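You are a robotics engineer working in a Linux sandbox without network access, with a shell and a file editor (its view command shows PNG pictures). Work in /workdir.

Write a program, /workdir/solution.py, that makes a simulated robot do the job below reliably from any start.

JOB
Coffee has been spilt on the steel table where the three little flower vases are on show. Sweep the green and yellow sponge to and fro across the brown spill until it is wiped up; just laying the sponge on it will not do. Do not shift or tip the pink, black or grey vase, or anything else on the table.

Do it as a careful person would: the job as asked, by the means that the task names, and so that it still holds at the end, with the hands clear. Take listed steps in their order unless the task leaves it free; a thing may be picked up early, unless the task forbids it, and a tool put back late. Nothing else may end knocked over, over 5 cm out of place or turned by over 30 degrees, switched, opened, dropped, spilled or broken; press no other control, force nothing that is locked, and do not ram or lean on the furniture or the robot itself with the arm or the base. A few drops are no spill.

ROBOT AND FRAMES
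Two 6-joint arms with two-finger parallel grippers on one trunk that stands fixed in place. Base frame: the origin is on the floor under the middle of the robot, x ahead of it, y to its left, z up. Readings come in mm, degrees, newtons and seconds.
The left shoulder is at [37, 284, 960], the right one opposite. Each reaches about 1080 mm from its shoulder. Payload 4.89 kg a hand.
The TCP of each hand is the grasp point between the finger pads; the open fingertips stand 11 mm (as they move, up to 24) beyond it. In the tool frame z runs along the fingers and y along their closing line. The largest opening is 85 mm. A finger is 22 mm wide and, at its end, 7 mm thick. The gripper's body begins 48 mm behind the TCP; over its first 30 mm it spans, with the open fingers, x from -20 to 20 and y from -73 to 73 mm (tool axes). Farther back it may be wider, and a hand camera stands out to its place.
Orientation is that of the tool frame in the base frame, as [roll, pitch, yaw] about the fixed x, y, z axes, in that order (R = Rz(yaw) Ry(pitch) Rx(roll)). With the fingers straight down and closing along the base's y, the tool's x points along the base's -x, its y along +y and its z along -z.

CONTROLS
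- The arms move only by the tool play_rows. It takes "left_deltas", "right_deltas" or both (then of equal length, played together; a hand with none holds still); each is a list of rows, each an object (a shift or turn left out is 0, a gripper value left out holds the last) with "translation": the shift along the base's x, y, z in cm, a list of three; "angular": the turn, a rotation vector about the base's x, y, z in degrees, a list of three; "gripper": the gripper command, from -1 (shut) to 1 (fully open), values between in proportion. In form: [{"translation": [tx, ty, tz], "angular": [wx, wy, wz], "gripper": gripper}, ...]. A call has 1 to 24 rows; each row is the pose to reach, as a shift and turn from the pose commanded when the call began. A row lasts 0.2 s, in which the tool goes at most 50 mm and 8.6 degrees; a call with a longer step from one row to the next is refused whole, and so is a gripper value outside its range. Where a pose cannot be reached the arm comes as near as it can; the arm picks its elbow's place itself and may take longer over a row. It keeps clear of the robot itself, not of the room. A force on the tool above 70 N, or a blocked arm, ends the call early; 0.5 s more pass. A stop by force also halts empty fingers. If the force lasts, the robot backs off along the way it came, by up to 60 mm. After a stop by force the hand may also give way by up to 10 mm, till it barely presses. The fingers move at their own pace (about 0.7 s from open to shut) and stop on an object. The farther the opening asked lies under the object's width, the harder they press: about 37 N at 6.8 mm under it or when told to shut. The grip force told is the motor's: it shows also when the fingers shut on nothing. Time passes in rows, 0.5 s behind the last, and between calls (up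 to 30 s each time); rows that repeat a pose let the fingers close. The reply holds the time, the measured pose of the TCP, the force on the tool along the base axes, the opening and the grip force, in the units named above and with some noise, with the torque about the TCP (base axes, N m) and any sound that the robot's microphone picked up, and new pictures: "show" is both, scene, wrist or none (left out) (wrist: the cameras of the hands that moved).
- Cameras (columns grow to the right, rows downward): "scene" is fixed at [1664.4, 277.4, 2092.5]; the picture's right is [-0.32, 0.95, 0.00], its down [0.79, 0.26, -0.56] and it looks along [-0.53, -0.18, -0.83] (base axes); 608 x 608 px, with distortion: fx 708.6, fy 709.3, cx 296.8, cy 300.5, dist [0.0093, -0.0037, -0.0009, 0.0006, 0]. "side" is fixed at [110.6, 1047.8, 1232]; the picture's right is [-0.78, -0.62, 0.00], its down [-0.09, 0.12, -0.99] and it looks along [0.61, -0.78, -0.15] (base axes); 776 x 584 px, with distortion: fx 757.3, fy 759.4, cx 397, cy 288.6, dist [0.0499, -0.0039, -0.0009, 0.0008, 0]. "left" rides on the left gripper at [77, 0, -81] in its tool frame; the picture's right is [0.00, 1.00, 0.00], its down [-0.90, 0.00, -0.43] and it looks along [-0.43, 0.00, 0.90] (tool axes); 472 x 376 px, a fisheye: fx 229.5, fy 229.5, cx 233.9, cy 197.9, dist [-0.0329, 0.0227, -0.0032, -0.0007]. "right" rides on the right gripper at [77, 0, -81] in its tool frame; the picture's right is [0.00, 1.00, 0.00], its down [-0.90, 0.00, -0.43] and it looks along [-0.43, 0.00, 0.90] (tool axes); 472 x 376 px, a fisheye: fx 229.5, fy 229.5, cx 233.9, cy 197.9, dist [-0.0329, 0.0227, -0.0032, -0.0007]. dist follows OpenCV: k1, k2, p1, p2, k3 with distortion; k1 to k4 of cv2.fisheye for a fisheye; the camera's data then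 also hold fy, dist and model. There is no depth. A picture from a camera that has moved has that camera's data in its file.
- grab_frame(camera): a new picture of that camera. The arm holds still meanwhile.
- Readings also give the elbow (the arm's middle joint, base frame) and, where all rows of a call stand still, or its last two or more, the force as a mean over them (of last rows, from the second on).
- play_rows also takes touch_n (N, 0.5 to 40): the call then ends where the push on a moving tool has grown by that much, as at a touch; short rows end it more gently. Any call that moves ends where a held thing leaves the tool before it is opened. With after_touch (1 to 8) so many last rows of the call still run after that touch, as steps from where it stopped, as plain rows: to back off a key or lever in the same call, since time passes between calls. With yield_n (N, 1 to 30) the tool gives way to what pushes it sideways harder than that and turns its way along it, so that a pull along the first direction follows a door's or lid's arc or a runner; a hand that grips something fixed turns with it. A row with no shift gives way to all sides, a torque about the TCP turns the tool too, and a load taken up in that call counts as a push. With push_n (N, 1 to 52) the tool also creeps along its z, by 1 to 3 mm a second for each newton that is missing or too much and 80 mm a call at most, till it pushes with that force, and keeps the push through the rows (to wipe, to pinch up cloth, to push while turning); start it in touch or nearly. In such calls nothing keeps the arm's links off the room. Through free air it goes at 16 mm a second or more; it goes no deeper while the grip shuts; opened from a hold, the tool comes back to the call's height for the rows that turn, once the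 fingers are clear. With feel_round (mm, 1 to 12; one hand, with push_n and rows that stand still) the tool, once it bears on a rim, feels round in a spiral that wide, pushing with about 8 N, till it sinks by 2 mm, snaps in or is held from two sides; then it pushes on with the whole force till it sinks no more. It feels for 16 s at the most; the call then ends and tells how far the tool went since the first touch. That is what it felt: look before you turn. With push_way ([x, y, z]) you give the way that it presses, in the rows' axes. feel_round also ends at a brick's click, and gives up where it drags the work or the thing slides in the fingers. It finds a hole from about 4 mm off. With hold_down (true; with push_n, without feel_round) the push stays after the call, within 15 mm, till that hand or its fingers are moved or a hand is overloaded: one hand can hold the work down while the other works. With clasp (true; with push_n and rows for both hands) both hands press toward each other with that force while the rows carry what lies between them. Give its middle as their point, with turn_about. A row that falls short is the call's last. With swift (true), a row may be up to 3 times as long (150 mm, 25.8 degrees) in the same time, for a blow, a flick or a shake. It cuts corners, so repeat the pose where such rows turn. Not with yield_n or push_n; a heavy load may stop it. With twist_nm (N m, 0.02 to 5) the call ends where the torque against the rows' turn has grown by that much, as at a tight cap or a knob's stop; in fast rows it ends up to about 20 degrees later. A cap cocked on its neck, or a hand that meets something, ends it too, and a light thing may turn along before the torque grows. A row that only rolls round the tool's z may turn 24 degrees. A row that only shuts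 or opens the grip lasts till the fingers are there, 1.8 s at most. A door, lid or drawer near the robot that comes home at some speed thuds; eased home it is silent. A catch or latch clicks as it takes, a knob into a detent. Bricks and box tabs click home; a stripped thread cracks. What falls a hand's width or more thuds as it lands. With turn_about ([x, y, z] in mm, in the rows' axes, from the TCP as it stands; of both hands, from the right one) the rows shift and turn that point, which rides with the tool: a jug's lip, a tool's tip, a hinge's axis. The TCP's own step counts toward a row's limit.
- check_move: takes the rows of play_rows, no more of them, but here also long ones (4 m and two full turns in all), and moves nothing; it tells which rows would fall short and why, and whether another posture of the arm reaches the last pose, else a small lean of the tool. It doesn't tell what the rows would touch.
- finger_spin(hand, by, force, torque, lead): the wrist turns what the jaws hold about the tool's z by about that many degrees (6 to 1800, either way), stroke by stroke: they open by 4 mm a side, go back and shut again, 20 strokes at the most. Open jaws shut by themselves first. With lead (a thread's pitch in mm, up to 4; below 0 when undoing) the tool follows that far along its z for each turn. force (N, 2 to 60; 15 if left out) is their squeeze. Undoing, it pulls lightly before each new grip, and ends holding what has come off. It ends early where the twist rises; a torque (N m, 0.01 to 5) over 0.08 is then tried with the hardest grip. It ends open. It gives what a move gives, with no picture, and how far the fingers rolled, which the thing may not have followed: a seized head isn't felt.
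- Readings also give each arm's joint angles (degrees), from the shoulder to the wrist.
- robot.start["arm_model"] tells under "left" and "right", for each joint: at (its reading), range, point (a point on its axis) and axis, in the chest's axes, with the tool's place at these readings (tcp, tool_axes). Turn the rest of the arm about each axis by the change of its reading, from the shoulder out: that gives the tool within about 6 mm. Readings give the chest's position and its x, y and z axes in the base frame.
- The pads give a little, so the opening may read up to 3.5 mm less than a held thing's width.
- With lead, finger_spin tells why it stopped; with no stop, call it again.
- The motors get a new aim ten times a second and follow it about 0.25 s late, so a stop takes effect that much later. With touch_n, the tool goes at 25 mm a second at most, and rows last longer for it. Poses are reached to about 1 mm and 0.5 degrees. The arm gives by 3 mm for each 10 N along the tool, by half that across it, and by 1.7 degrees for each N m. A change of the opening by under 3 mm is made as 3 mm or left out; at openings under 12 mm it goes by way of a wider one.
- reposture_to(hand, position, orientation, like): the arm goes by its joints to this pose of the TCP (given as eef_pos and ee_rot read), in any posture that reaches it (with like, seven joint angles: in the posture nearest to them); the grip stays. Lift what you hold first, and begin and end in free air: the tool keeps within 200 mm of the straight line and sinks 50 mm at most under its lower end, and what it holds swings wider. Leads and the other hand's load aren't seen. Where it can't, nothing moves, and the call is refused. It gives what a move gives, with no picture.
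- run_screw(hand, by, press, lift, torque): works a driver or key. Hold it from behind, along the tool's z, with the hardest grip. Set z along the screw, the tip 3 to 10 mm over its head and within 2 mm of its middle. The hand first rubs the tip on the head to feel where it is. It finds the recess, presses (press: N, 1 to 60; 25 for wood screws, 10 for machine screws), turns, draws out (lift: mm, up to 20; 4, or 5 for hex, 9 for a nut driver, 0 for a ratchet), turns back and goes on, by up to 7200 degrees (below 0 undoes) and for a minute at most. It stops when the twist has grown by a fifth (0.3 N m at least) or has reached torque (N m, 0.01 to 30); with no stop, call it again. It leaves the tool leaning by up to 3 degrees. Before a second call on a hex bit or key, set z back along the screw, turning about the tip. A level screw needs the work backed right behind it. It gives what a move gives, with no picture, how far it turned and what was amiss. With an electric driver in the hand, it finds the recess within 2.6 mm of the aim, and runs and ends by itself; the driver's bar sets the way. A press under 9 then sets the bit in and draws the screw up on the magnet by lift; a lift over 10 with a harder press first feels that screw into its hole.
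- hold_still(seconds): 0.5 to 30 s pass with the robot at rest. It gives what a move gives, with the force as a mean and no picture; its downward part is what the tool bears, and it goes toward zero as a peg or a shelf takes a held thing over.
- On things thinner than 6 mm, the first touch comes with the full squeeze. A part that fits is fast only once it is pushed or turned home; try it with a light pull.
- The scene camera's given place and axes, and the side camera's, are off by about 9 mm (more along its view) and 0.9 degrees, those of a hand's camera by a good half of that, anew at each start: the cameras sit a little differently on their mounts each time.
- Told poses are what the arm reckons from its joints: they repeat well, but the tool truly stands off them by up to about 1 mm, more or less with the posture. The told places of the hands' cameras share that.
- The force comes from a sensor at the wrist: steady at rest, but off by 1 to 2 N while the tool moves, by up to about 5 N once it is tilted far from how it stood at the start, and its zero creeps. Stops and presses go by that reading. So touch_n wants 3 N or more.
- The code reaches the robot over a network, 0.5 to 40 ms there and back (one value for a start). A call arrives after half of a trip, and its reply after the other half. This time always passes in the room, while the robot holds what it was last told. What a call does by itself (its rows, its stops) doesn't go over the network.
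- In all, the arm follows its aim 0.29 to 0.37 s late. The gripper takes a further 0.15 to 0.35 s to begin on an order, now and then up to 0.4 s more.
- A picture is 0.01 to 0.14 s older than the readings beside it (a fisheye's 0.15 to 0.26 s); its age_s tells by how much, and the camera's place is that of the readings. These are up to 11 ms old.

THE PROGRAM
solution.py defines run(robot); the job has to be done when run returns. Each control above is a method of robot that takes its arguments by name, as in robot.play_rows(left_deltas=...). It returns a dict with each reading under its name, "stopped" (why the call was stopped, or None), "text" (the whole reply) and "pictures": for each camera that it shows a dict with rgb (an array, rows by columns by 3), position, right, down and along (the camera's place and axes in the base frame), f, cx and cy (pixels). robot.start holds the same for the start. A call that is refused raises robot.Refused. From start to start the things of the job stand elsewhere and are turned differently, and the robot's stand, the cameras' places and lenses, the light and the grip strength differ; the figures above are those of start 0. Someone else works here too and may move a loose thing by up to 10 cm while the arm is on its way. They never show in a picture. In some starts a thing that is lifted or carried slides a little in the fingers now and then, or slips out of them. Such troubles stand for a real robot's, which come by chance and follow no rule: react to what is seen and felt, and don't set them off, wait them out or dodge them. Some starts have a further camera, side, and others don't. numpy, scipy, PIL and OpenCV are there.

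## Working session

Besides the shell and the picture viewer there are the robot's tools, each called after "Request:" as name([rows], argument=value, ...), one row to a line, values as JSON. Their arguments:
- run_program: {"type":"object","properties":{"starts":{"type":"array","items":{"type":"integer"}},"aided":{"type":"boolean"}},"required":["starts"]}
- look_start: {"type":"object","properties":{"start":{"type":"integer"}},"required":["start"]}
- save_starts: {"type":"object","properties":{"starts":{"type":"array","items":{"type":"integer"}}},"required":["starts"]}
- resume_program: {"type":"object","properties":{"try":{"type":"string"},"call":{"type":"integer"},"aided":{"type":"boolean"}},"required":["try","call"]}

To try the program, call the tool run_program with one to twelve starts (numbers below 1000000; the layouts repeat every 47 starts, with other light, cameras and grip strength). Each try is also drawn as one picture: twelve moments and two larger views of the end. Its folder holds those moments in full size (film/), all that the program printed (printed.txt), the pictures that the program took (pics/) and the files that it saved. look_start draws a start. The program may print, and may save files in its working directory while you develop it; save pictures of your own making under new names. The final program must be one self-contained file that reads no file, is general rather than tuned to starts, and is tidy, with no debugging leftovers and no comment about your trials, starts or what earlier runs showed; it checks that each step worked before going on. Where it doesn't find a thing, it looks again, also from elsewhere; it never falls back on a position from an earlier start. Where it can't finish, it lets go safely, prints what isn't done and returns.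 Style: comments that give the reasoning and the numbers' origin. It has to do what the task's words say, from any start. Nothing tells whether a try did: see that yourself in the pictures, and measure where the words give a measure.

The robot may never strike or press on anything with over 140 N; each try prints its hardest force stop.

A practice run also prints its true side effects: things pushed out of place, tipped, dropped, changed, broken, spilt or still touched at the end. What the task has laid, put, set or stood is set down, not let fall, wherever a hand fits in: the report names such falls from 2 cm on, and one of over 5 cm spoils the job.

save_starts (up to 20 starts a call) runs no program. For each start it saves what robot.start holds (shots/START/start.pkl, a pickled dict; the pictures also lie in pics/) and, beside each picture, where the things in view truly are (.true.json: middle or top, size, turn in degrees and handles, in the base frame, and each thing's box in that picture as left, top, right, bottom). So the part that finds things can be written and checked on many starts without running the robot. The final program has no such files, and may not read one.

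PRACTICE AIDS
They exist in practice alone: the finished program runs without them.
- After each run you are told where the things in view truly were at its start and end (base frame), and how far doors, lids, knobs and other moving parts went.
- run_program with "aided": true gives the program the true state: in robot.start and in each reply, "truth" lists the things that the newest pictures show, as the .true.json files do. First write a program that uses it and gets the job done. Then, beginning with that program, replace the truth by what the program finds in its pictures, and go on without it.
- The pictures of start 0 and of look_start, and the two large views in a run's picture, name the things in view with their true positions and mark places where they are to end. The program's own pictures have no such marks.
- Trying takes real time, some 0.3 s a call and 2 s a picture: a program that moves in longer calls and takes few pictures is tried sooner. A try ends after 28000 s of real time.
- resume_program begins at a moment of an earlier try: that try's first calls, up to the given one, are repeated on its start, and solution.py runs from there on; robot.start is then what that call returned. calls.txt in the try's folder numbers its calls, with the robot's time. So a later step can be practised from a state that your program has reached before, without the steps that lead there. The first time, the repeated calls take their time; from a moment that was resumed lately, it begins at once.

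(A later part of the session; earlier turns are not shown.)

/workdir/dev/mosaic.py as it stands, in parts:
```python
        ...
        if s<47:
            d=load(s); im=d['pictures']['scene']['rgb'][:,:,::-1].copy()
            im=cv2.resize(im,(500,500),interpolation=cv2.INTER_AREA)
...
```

View /workdir/dev/m0.png

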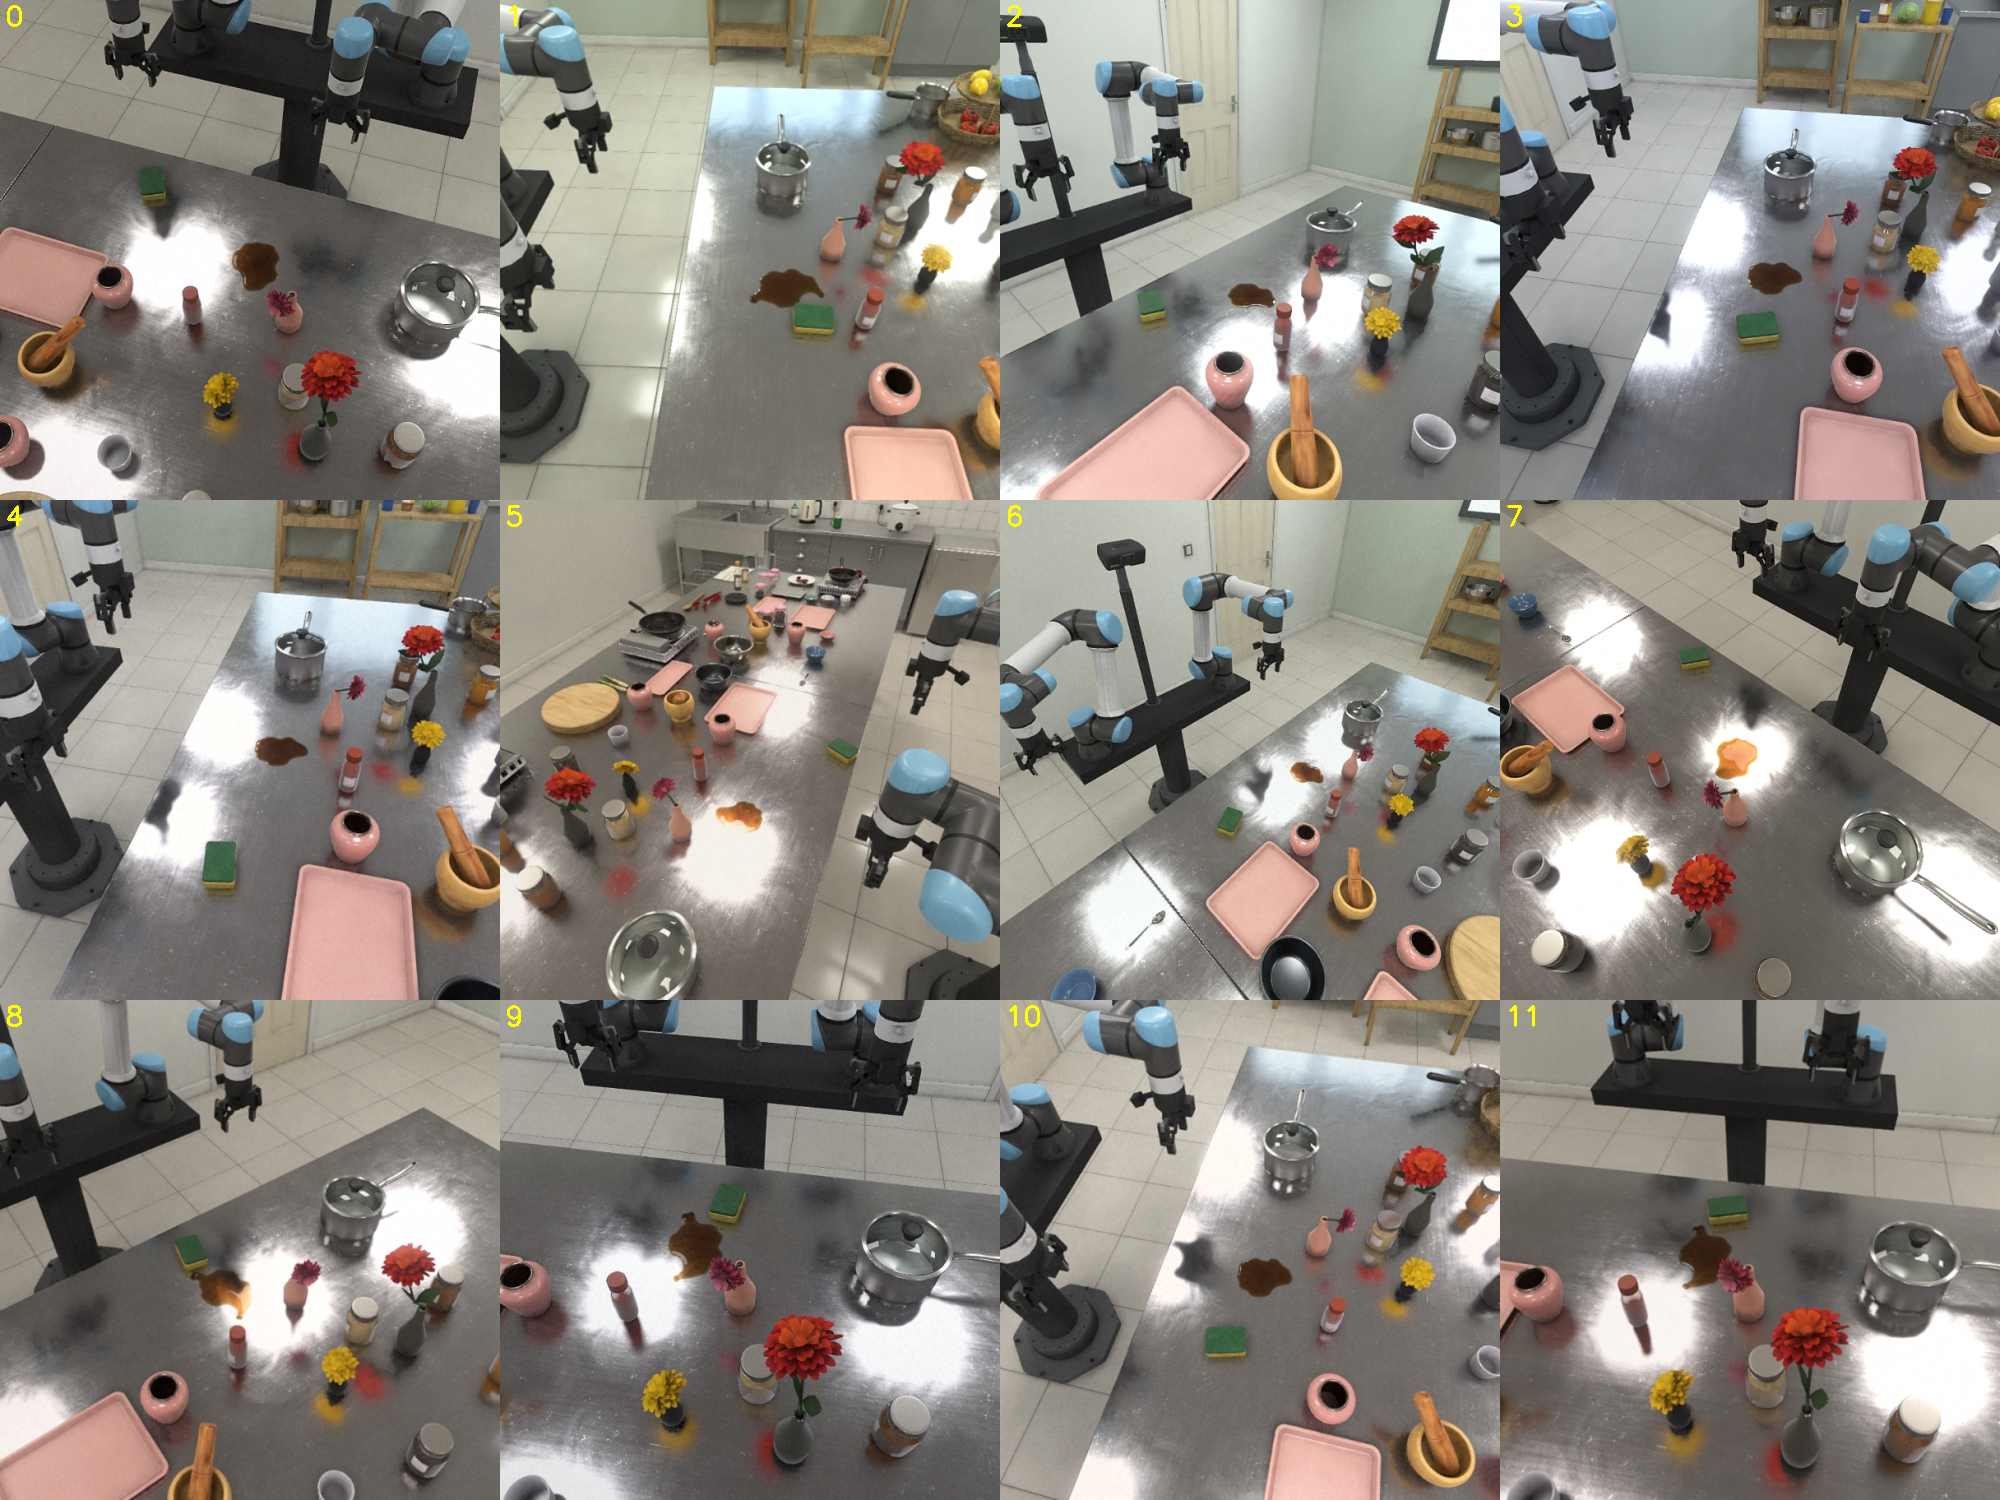

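View /workdir/dev/m12.png

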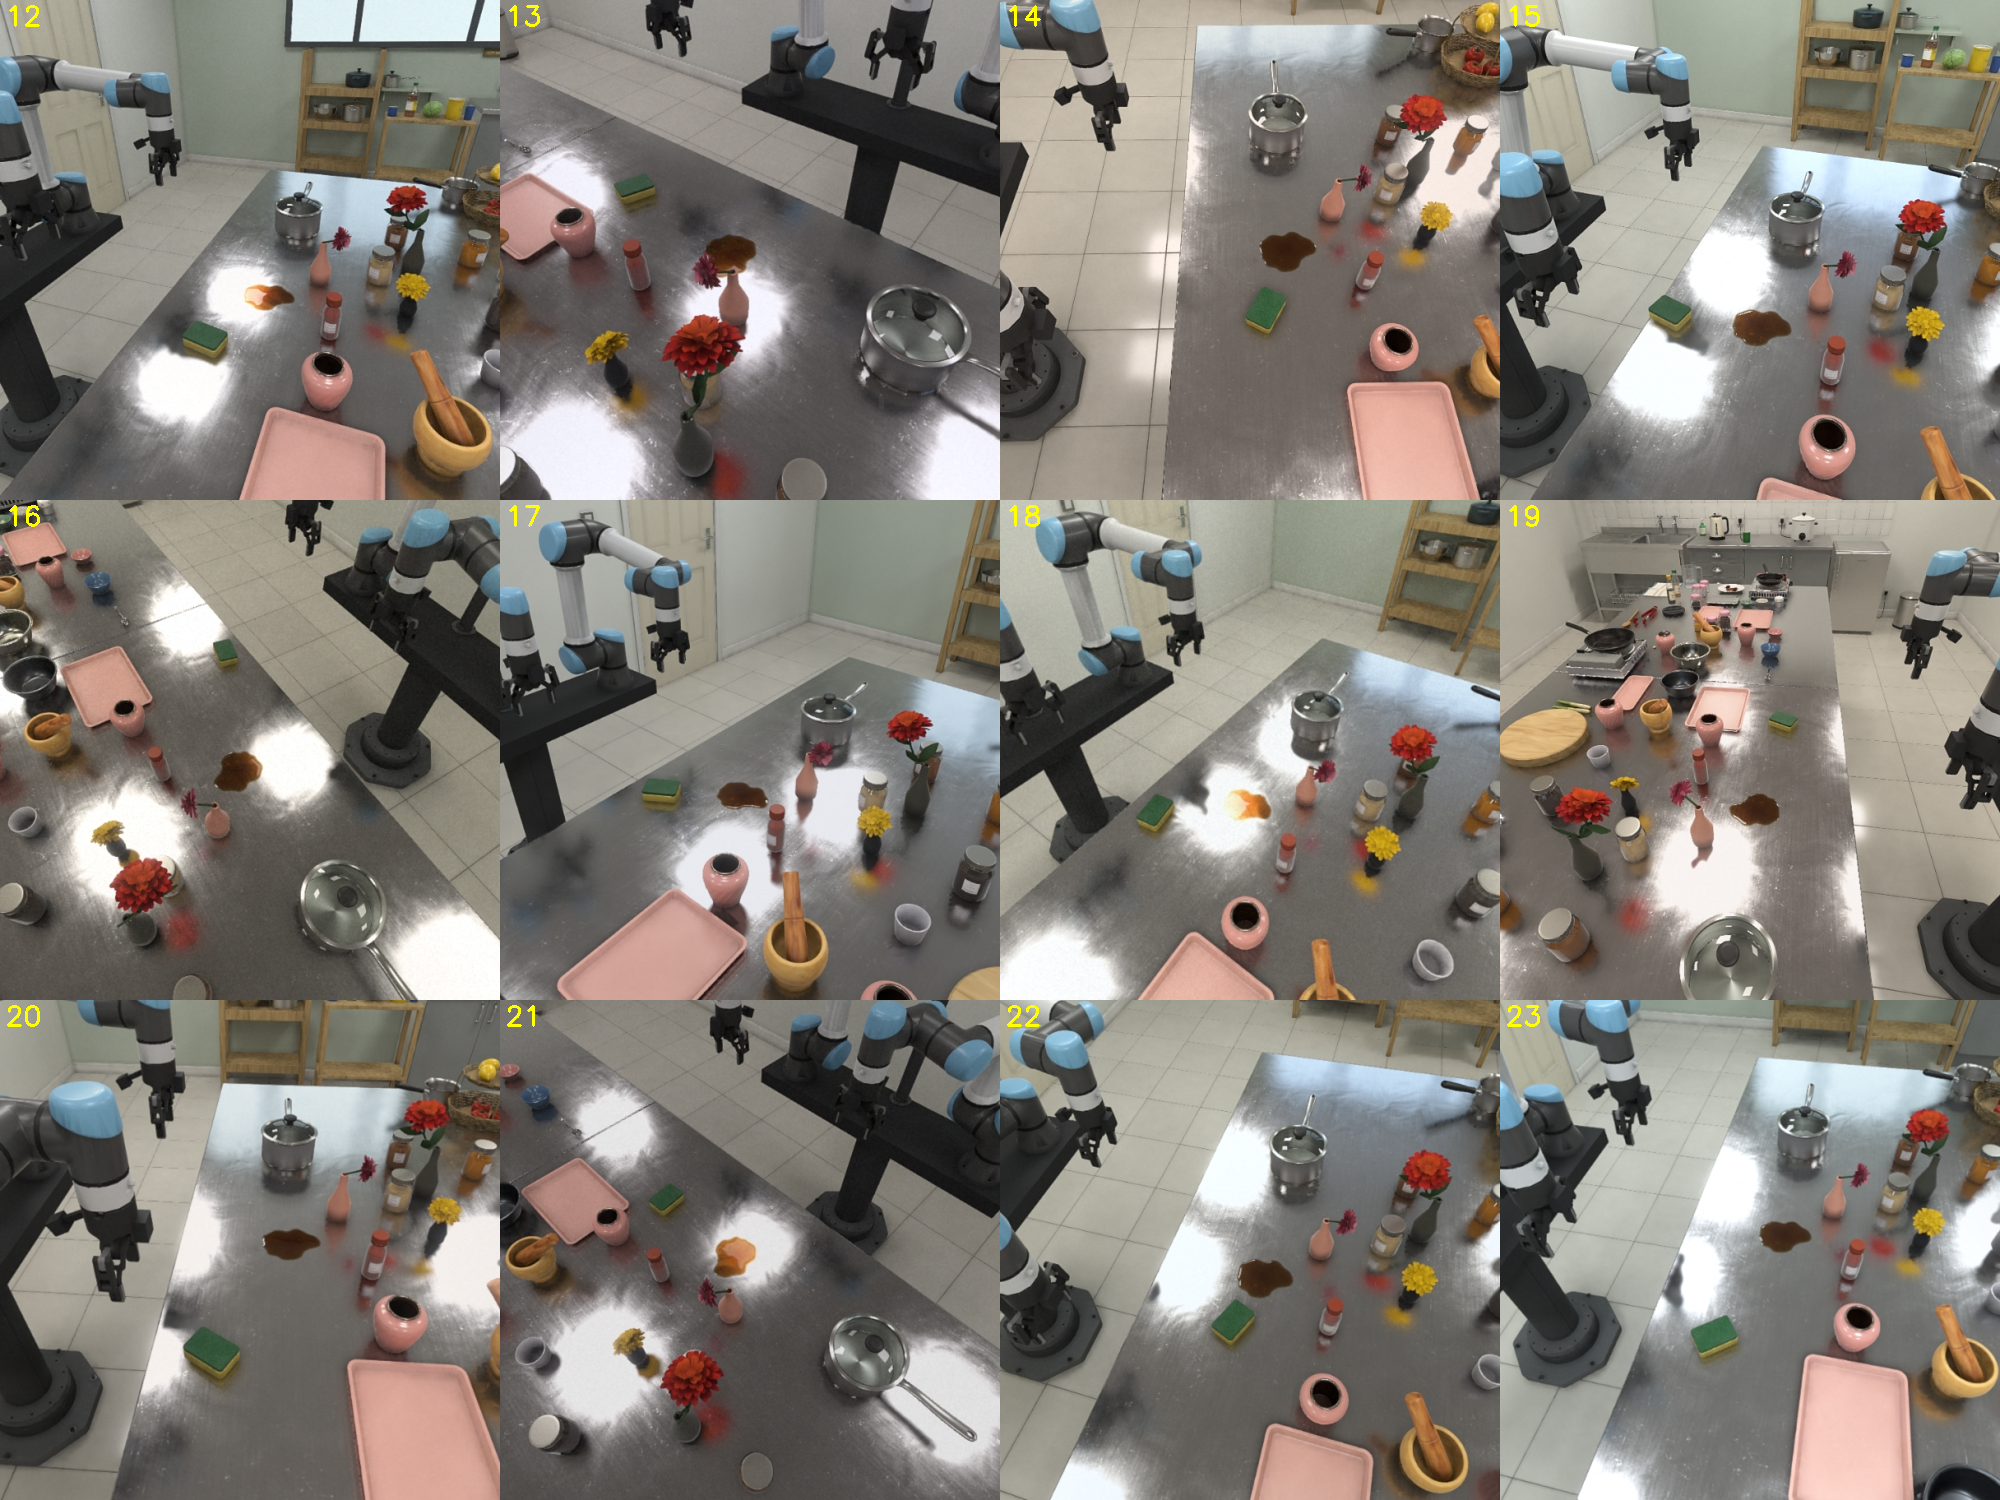

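View /workdir/dev/m24.png

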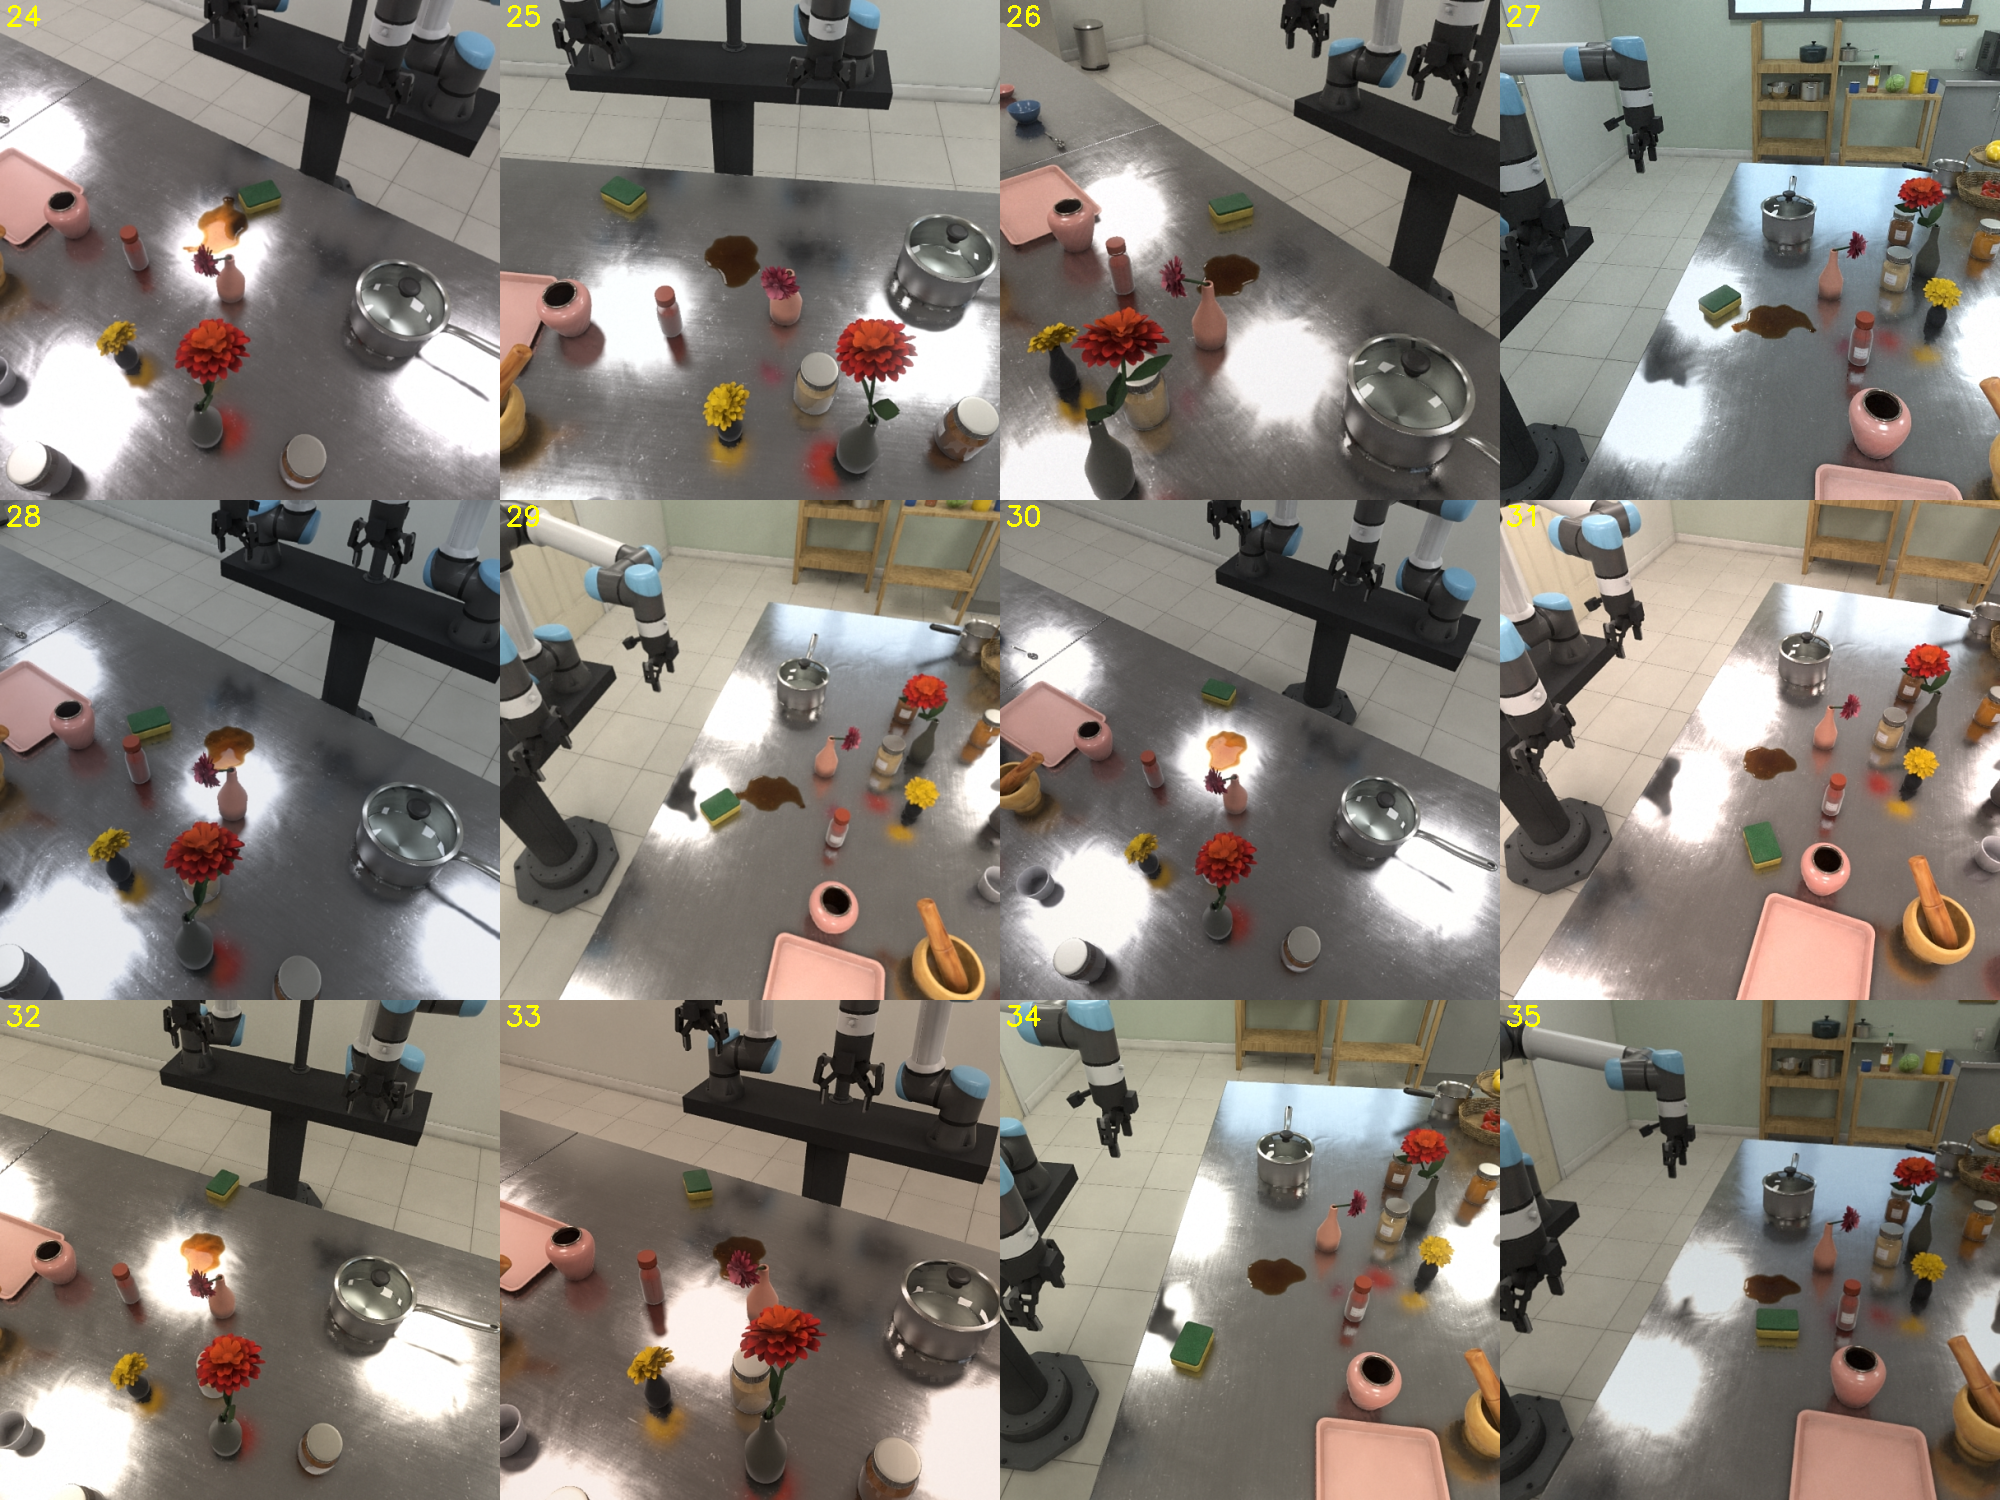

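View /workdir/dev/m36.png

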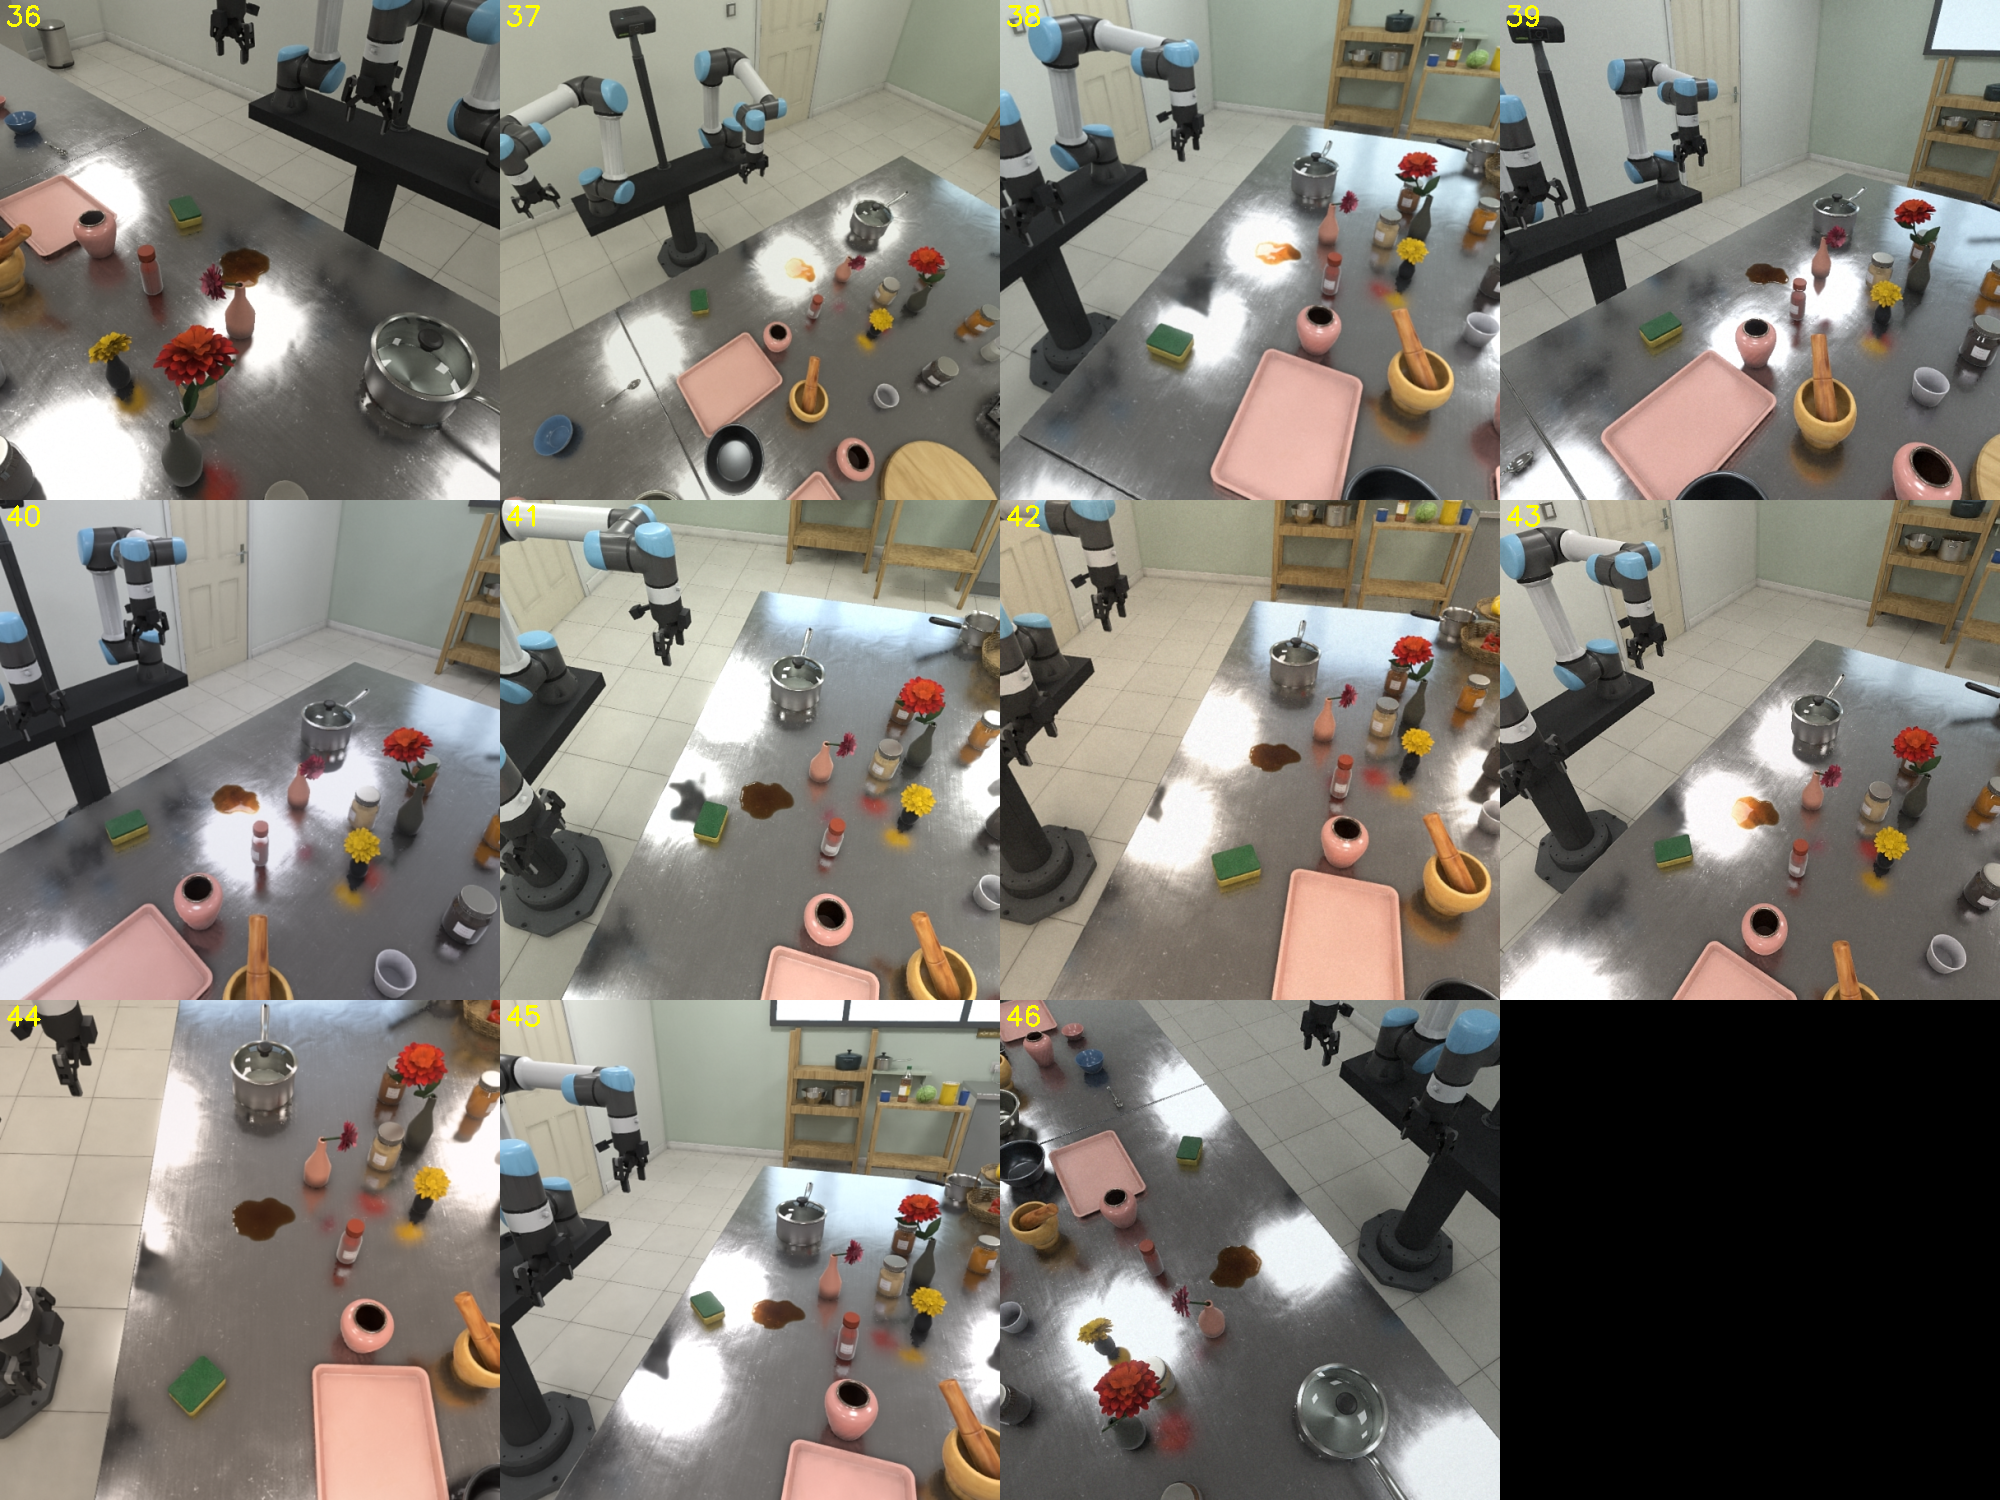

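```bash
cd /workdir; cat > dev/geo.py <<'E'
import pickle, json, numpy as np, cv2
def load(s): return pickle.load(open(f'/workdir/shots/{s}/start.pkl','rb'))
def truth(s): return json.load(open(f'/workdir/shots/{s}/pics/000_scene.true.json'))['things']
def project(cam,P):
    P=np.asarray(P,float); d=P-np.asarray(cam['position'])
    x=d@np.asarray(cam['right']); y=d@np.asarray(cam['down']); z=d@np.asarray(cam['along'])
    k=cam['dist']
    if cam['model']=='fisheye':
        r=np.hypot(x,y); th=np.arctan2(r,z); t2=th*th
        td=th*(1+t2*(k[0]+t2*(k[1]+t2*(k[2]+t2*k[3])))); s=td/np.maximum(r,1e-9)
        u,v=x*s,y*s; ok=th<1.2
    else:
        ok=z>1; z=np.maximum(z,1); a,b=x/z,y/z; r2=a*a+b*b; ok&=r2<2
        g=1+r2*(k[0]+r2*(k[1]+r2*k[4]))
        u=a*g+2*k[2]*a*b+k[3]*(r2+2*a*a); v=b*g+k[2]*(r2+2*b*b)+2*k[3]*a*b
    return cam['f']*u+cam['cx'],cam['fy']*v+cam['cy'],ok
def ortho(cam,x0,x1,y0,y1,z=850,res=1.0):
    # rows: x descending, cols: y descending
    xs=np.arange(x1,x0,-res); ys=np.arange(y1,y0,-res)
    X,Y=np.meshgrid(xs,ys,indexing='ij')
    u,v,ok=project(cam,np.dstack([X,Y,np.full_like(X,z)]))
    u[~ok]=-10
    return cv2.remap(cam['rgb'],u.astype(np.float32),v.astype(np.float32),cv2.INTER_LINEAR)
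E
cat > dev/o1.py <<'E'
from geo import *
ims=[]
for s in range(48):
    if s==47: ims.append(ims[0]*0); continue
    d=load(s); t=truth(s); v=[a for a in t if a['name']=='bud vase'][0]['centre']
    im=ortho(d['pictures']['scene'],v[0]-400,v[0]+100,v[1]-350,v[1]+150,res=2.0)[:,:,::-1].copy()
    cv2.circle(im,(75,50),15,(255,0,0),1)
    for g in range(0,250,50):
        cv2.line(im,(g+25,0),(g+25,250),(0,120,0),1);cv2.line(im,(0,g),(250,g),(0,120,0),1)
    cv2.putText(im,str(s),(5,25),0,0.8,(0,255,255),2)
    ims.append(im)
cv2.imwrite('o1.png',np.vstack([np.hstack(ims[i:i+8]) for i in range(0,48,8)]))
E
cd dev; python3 o1.py
```

```text
(no output)
```

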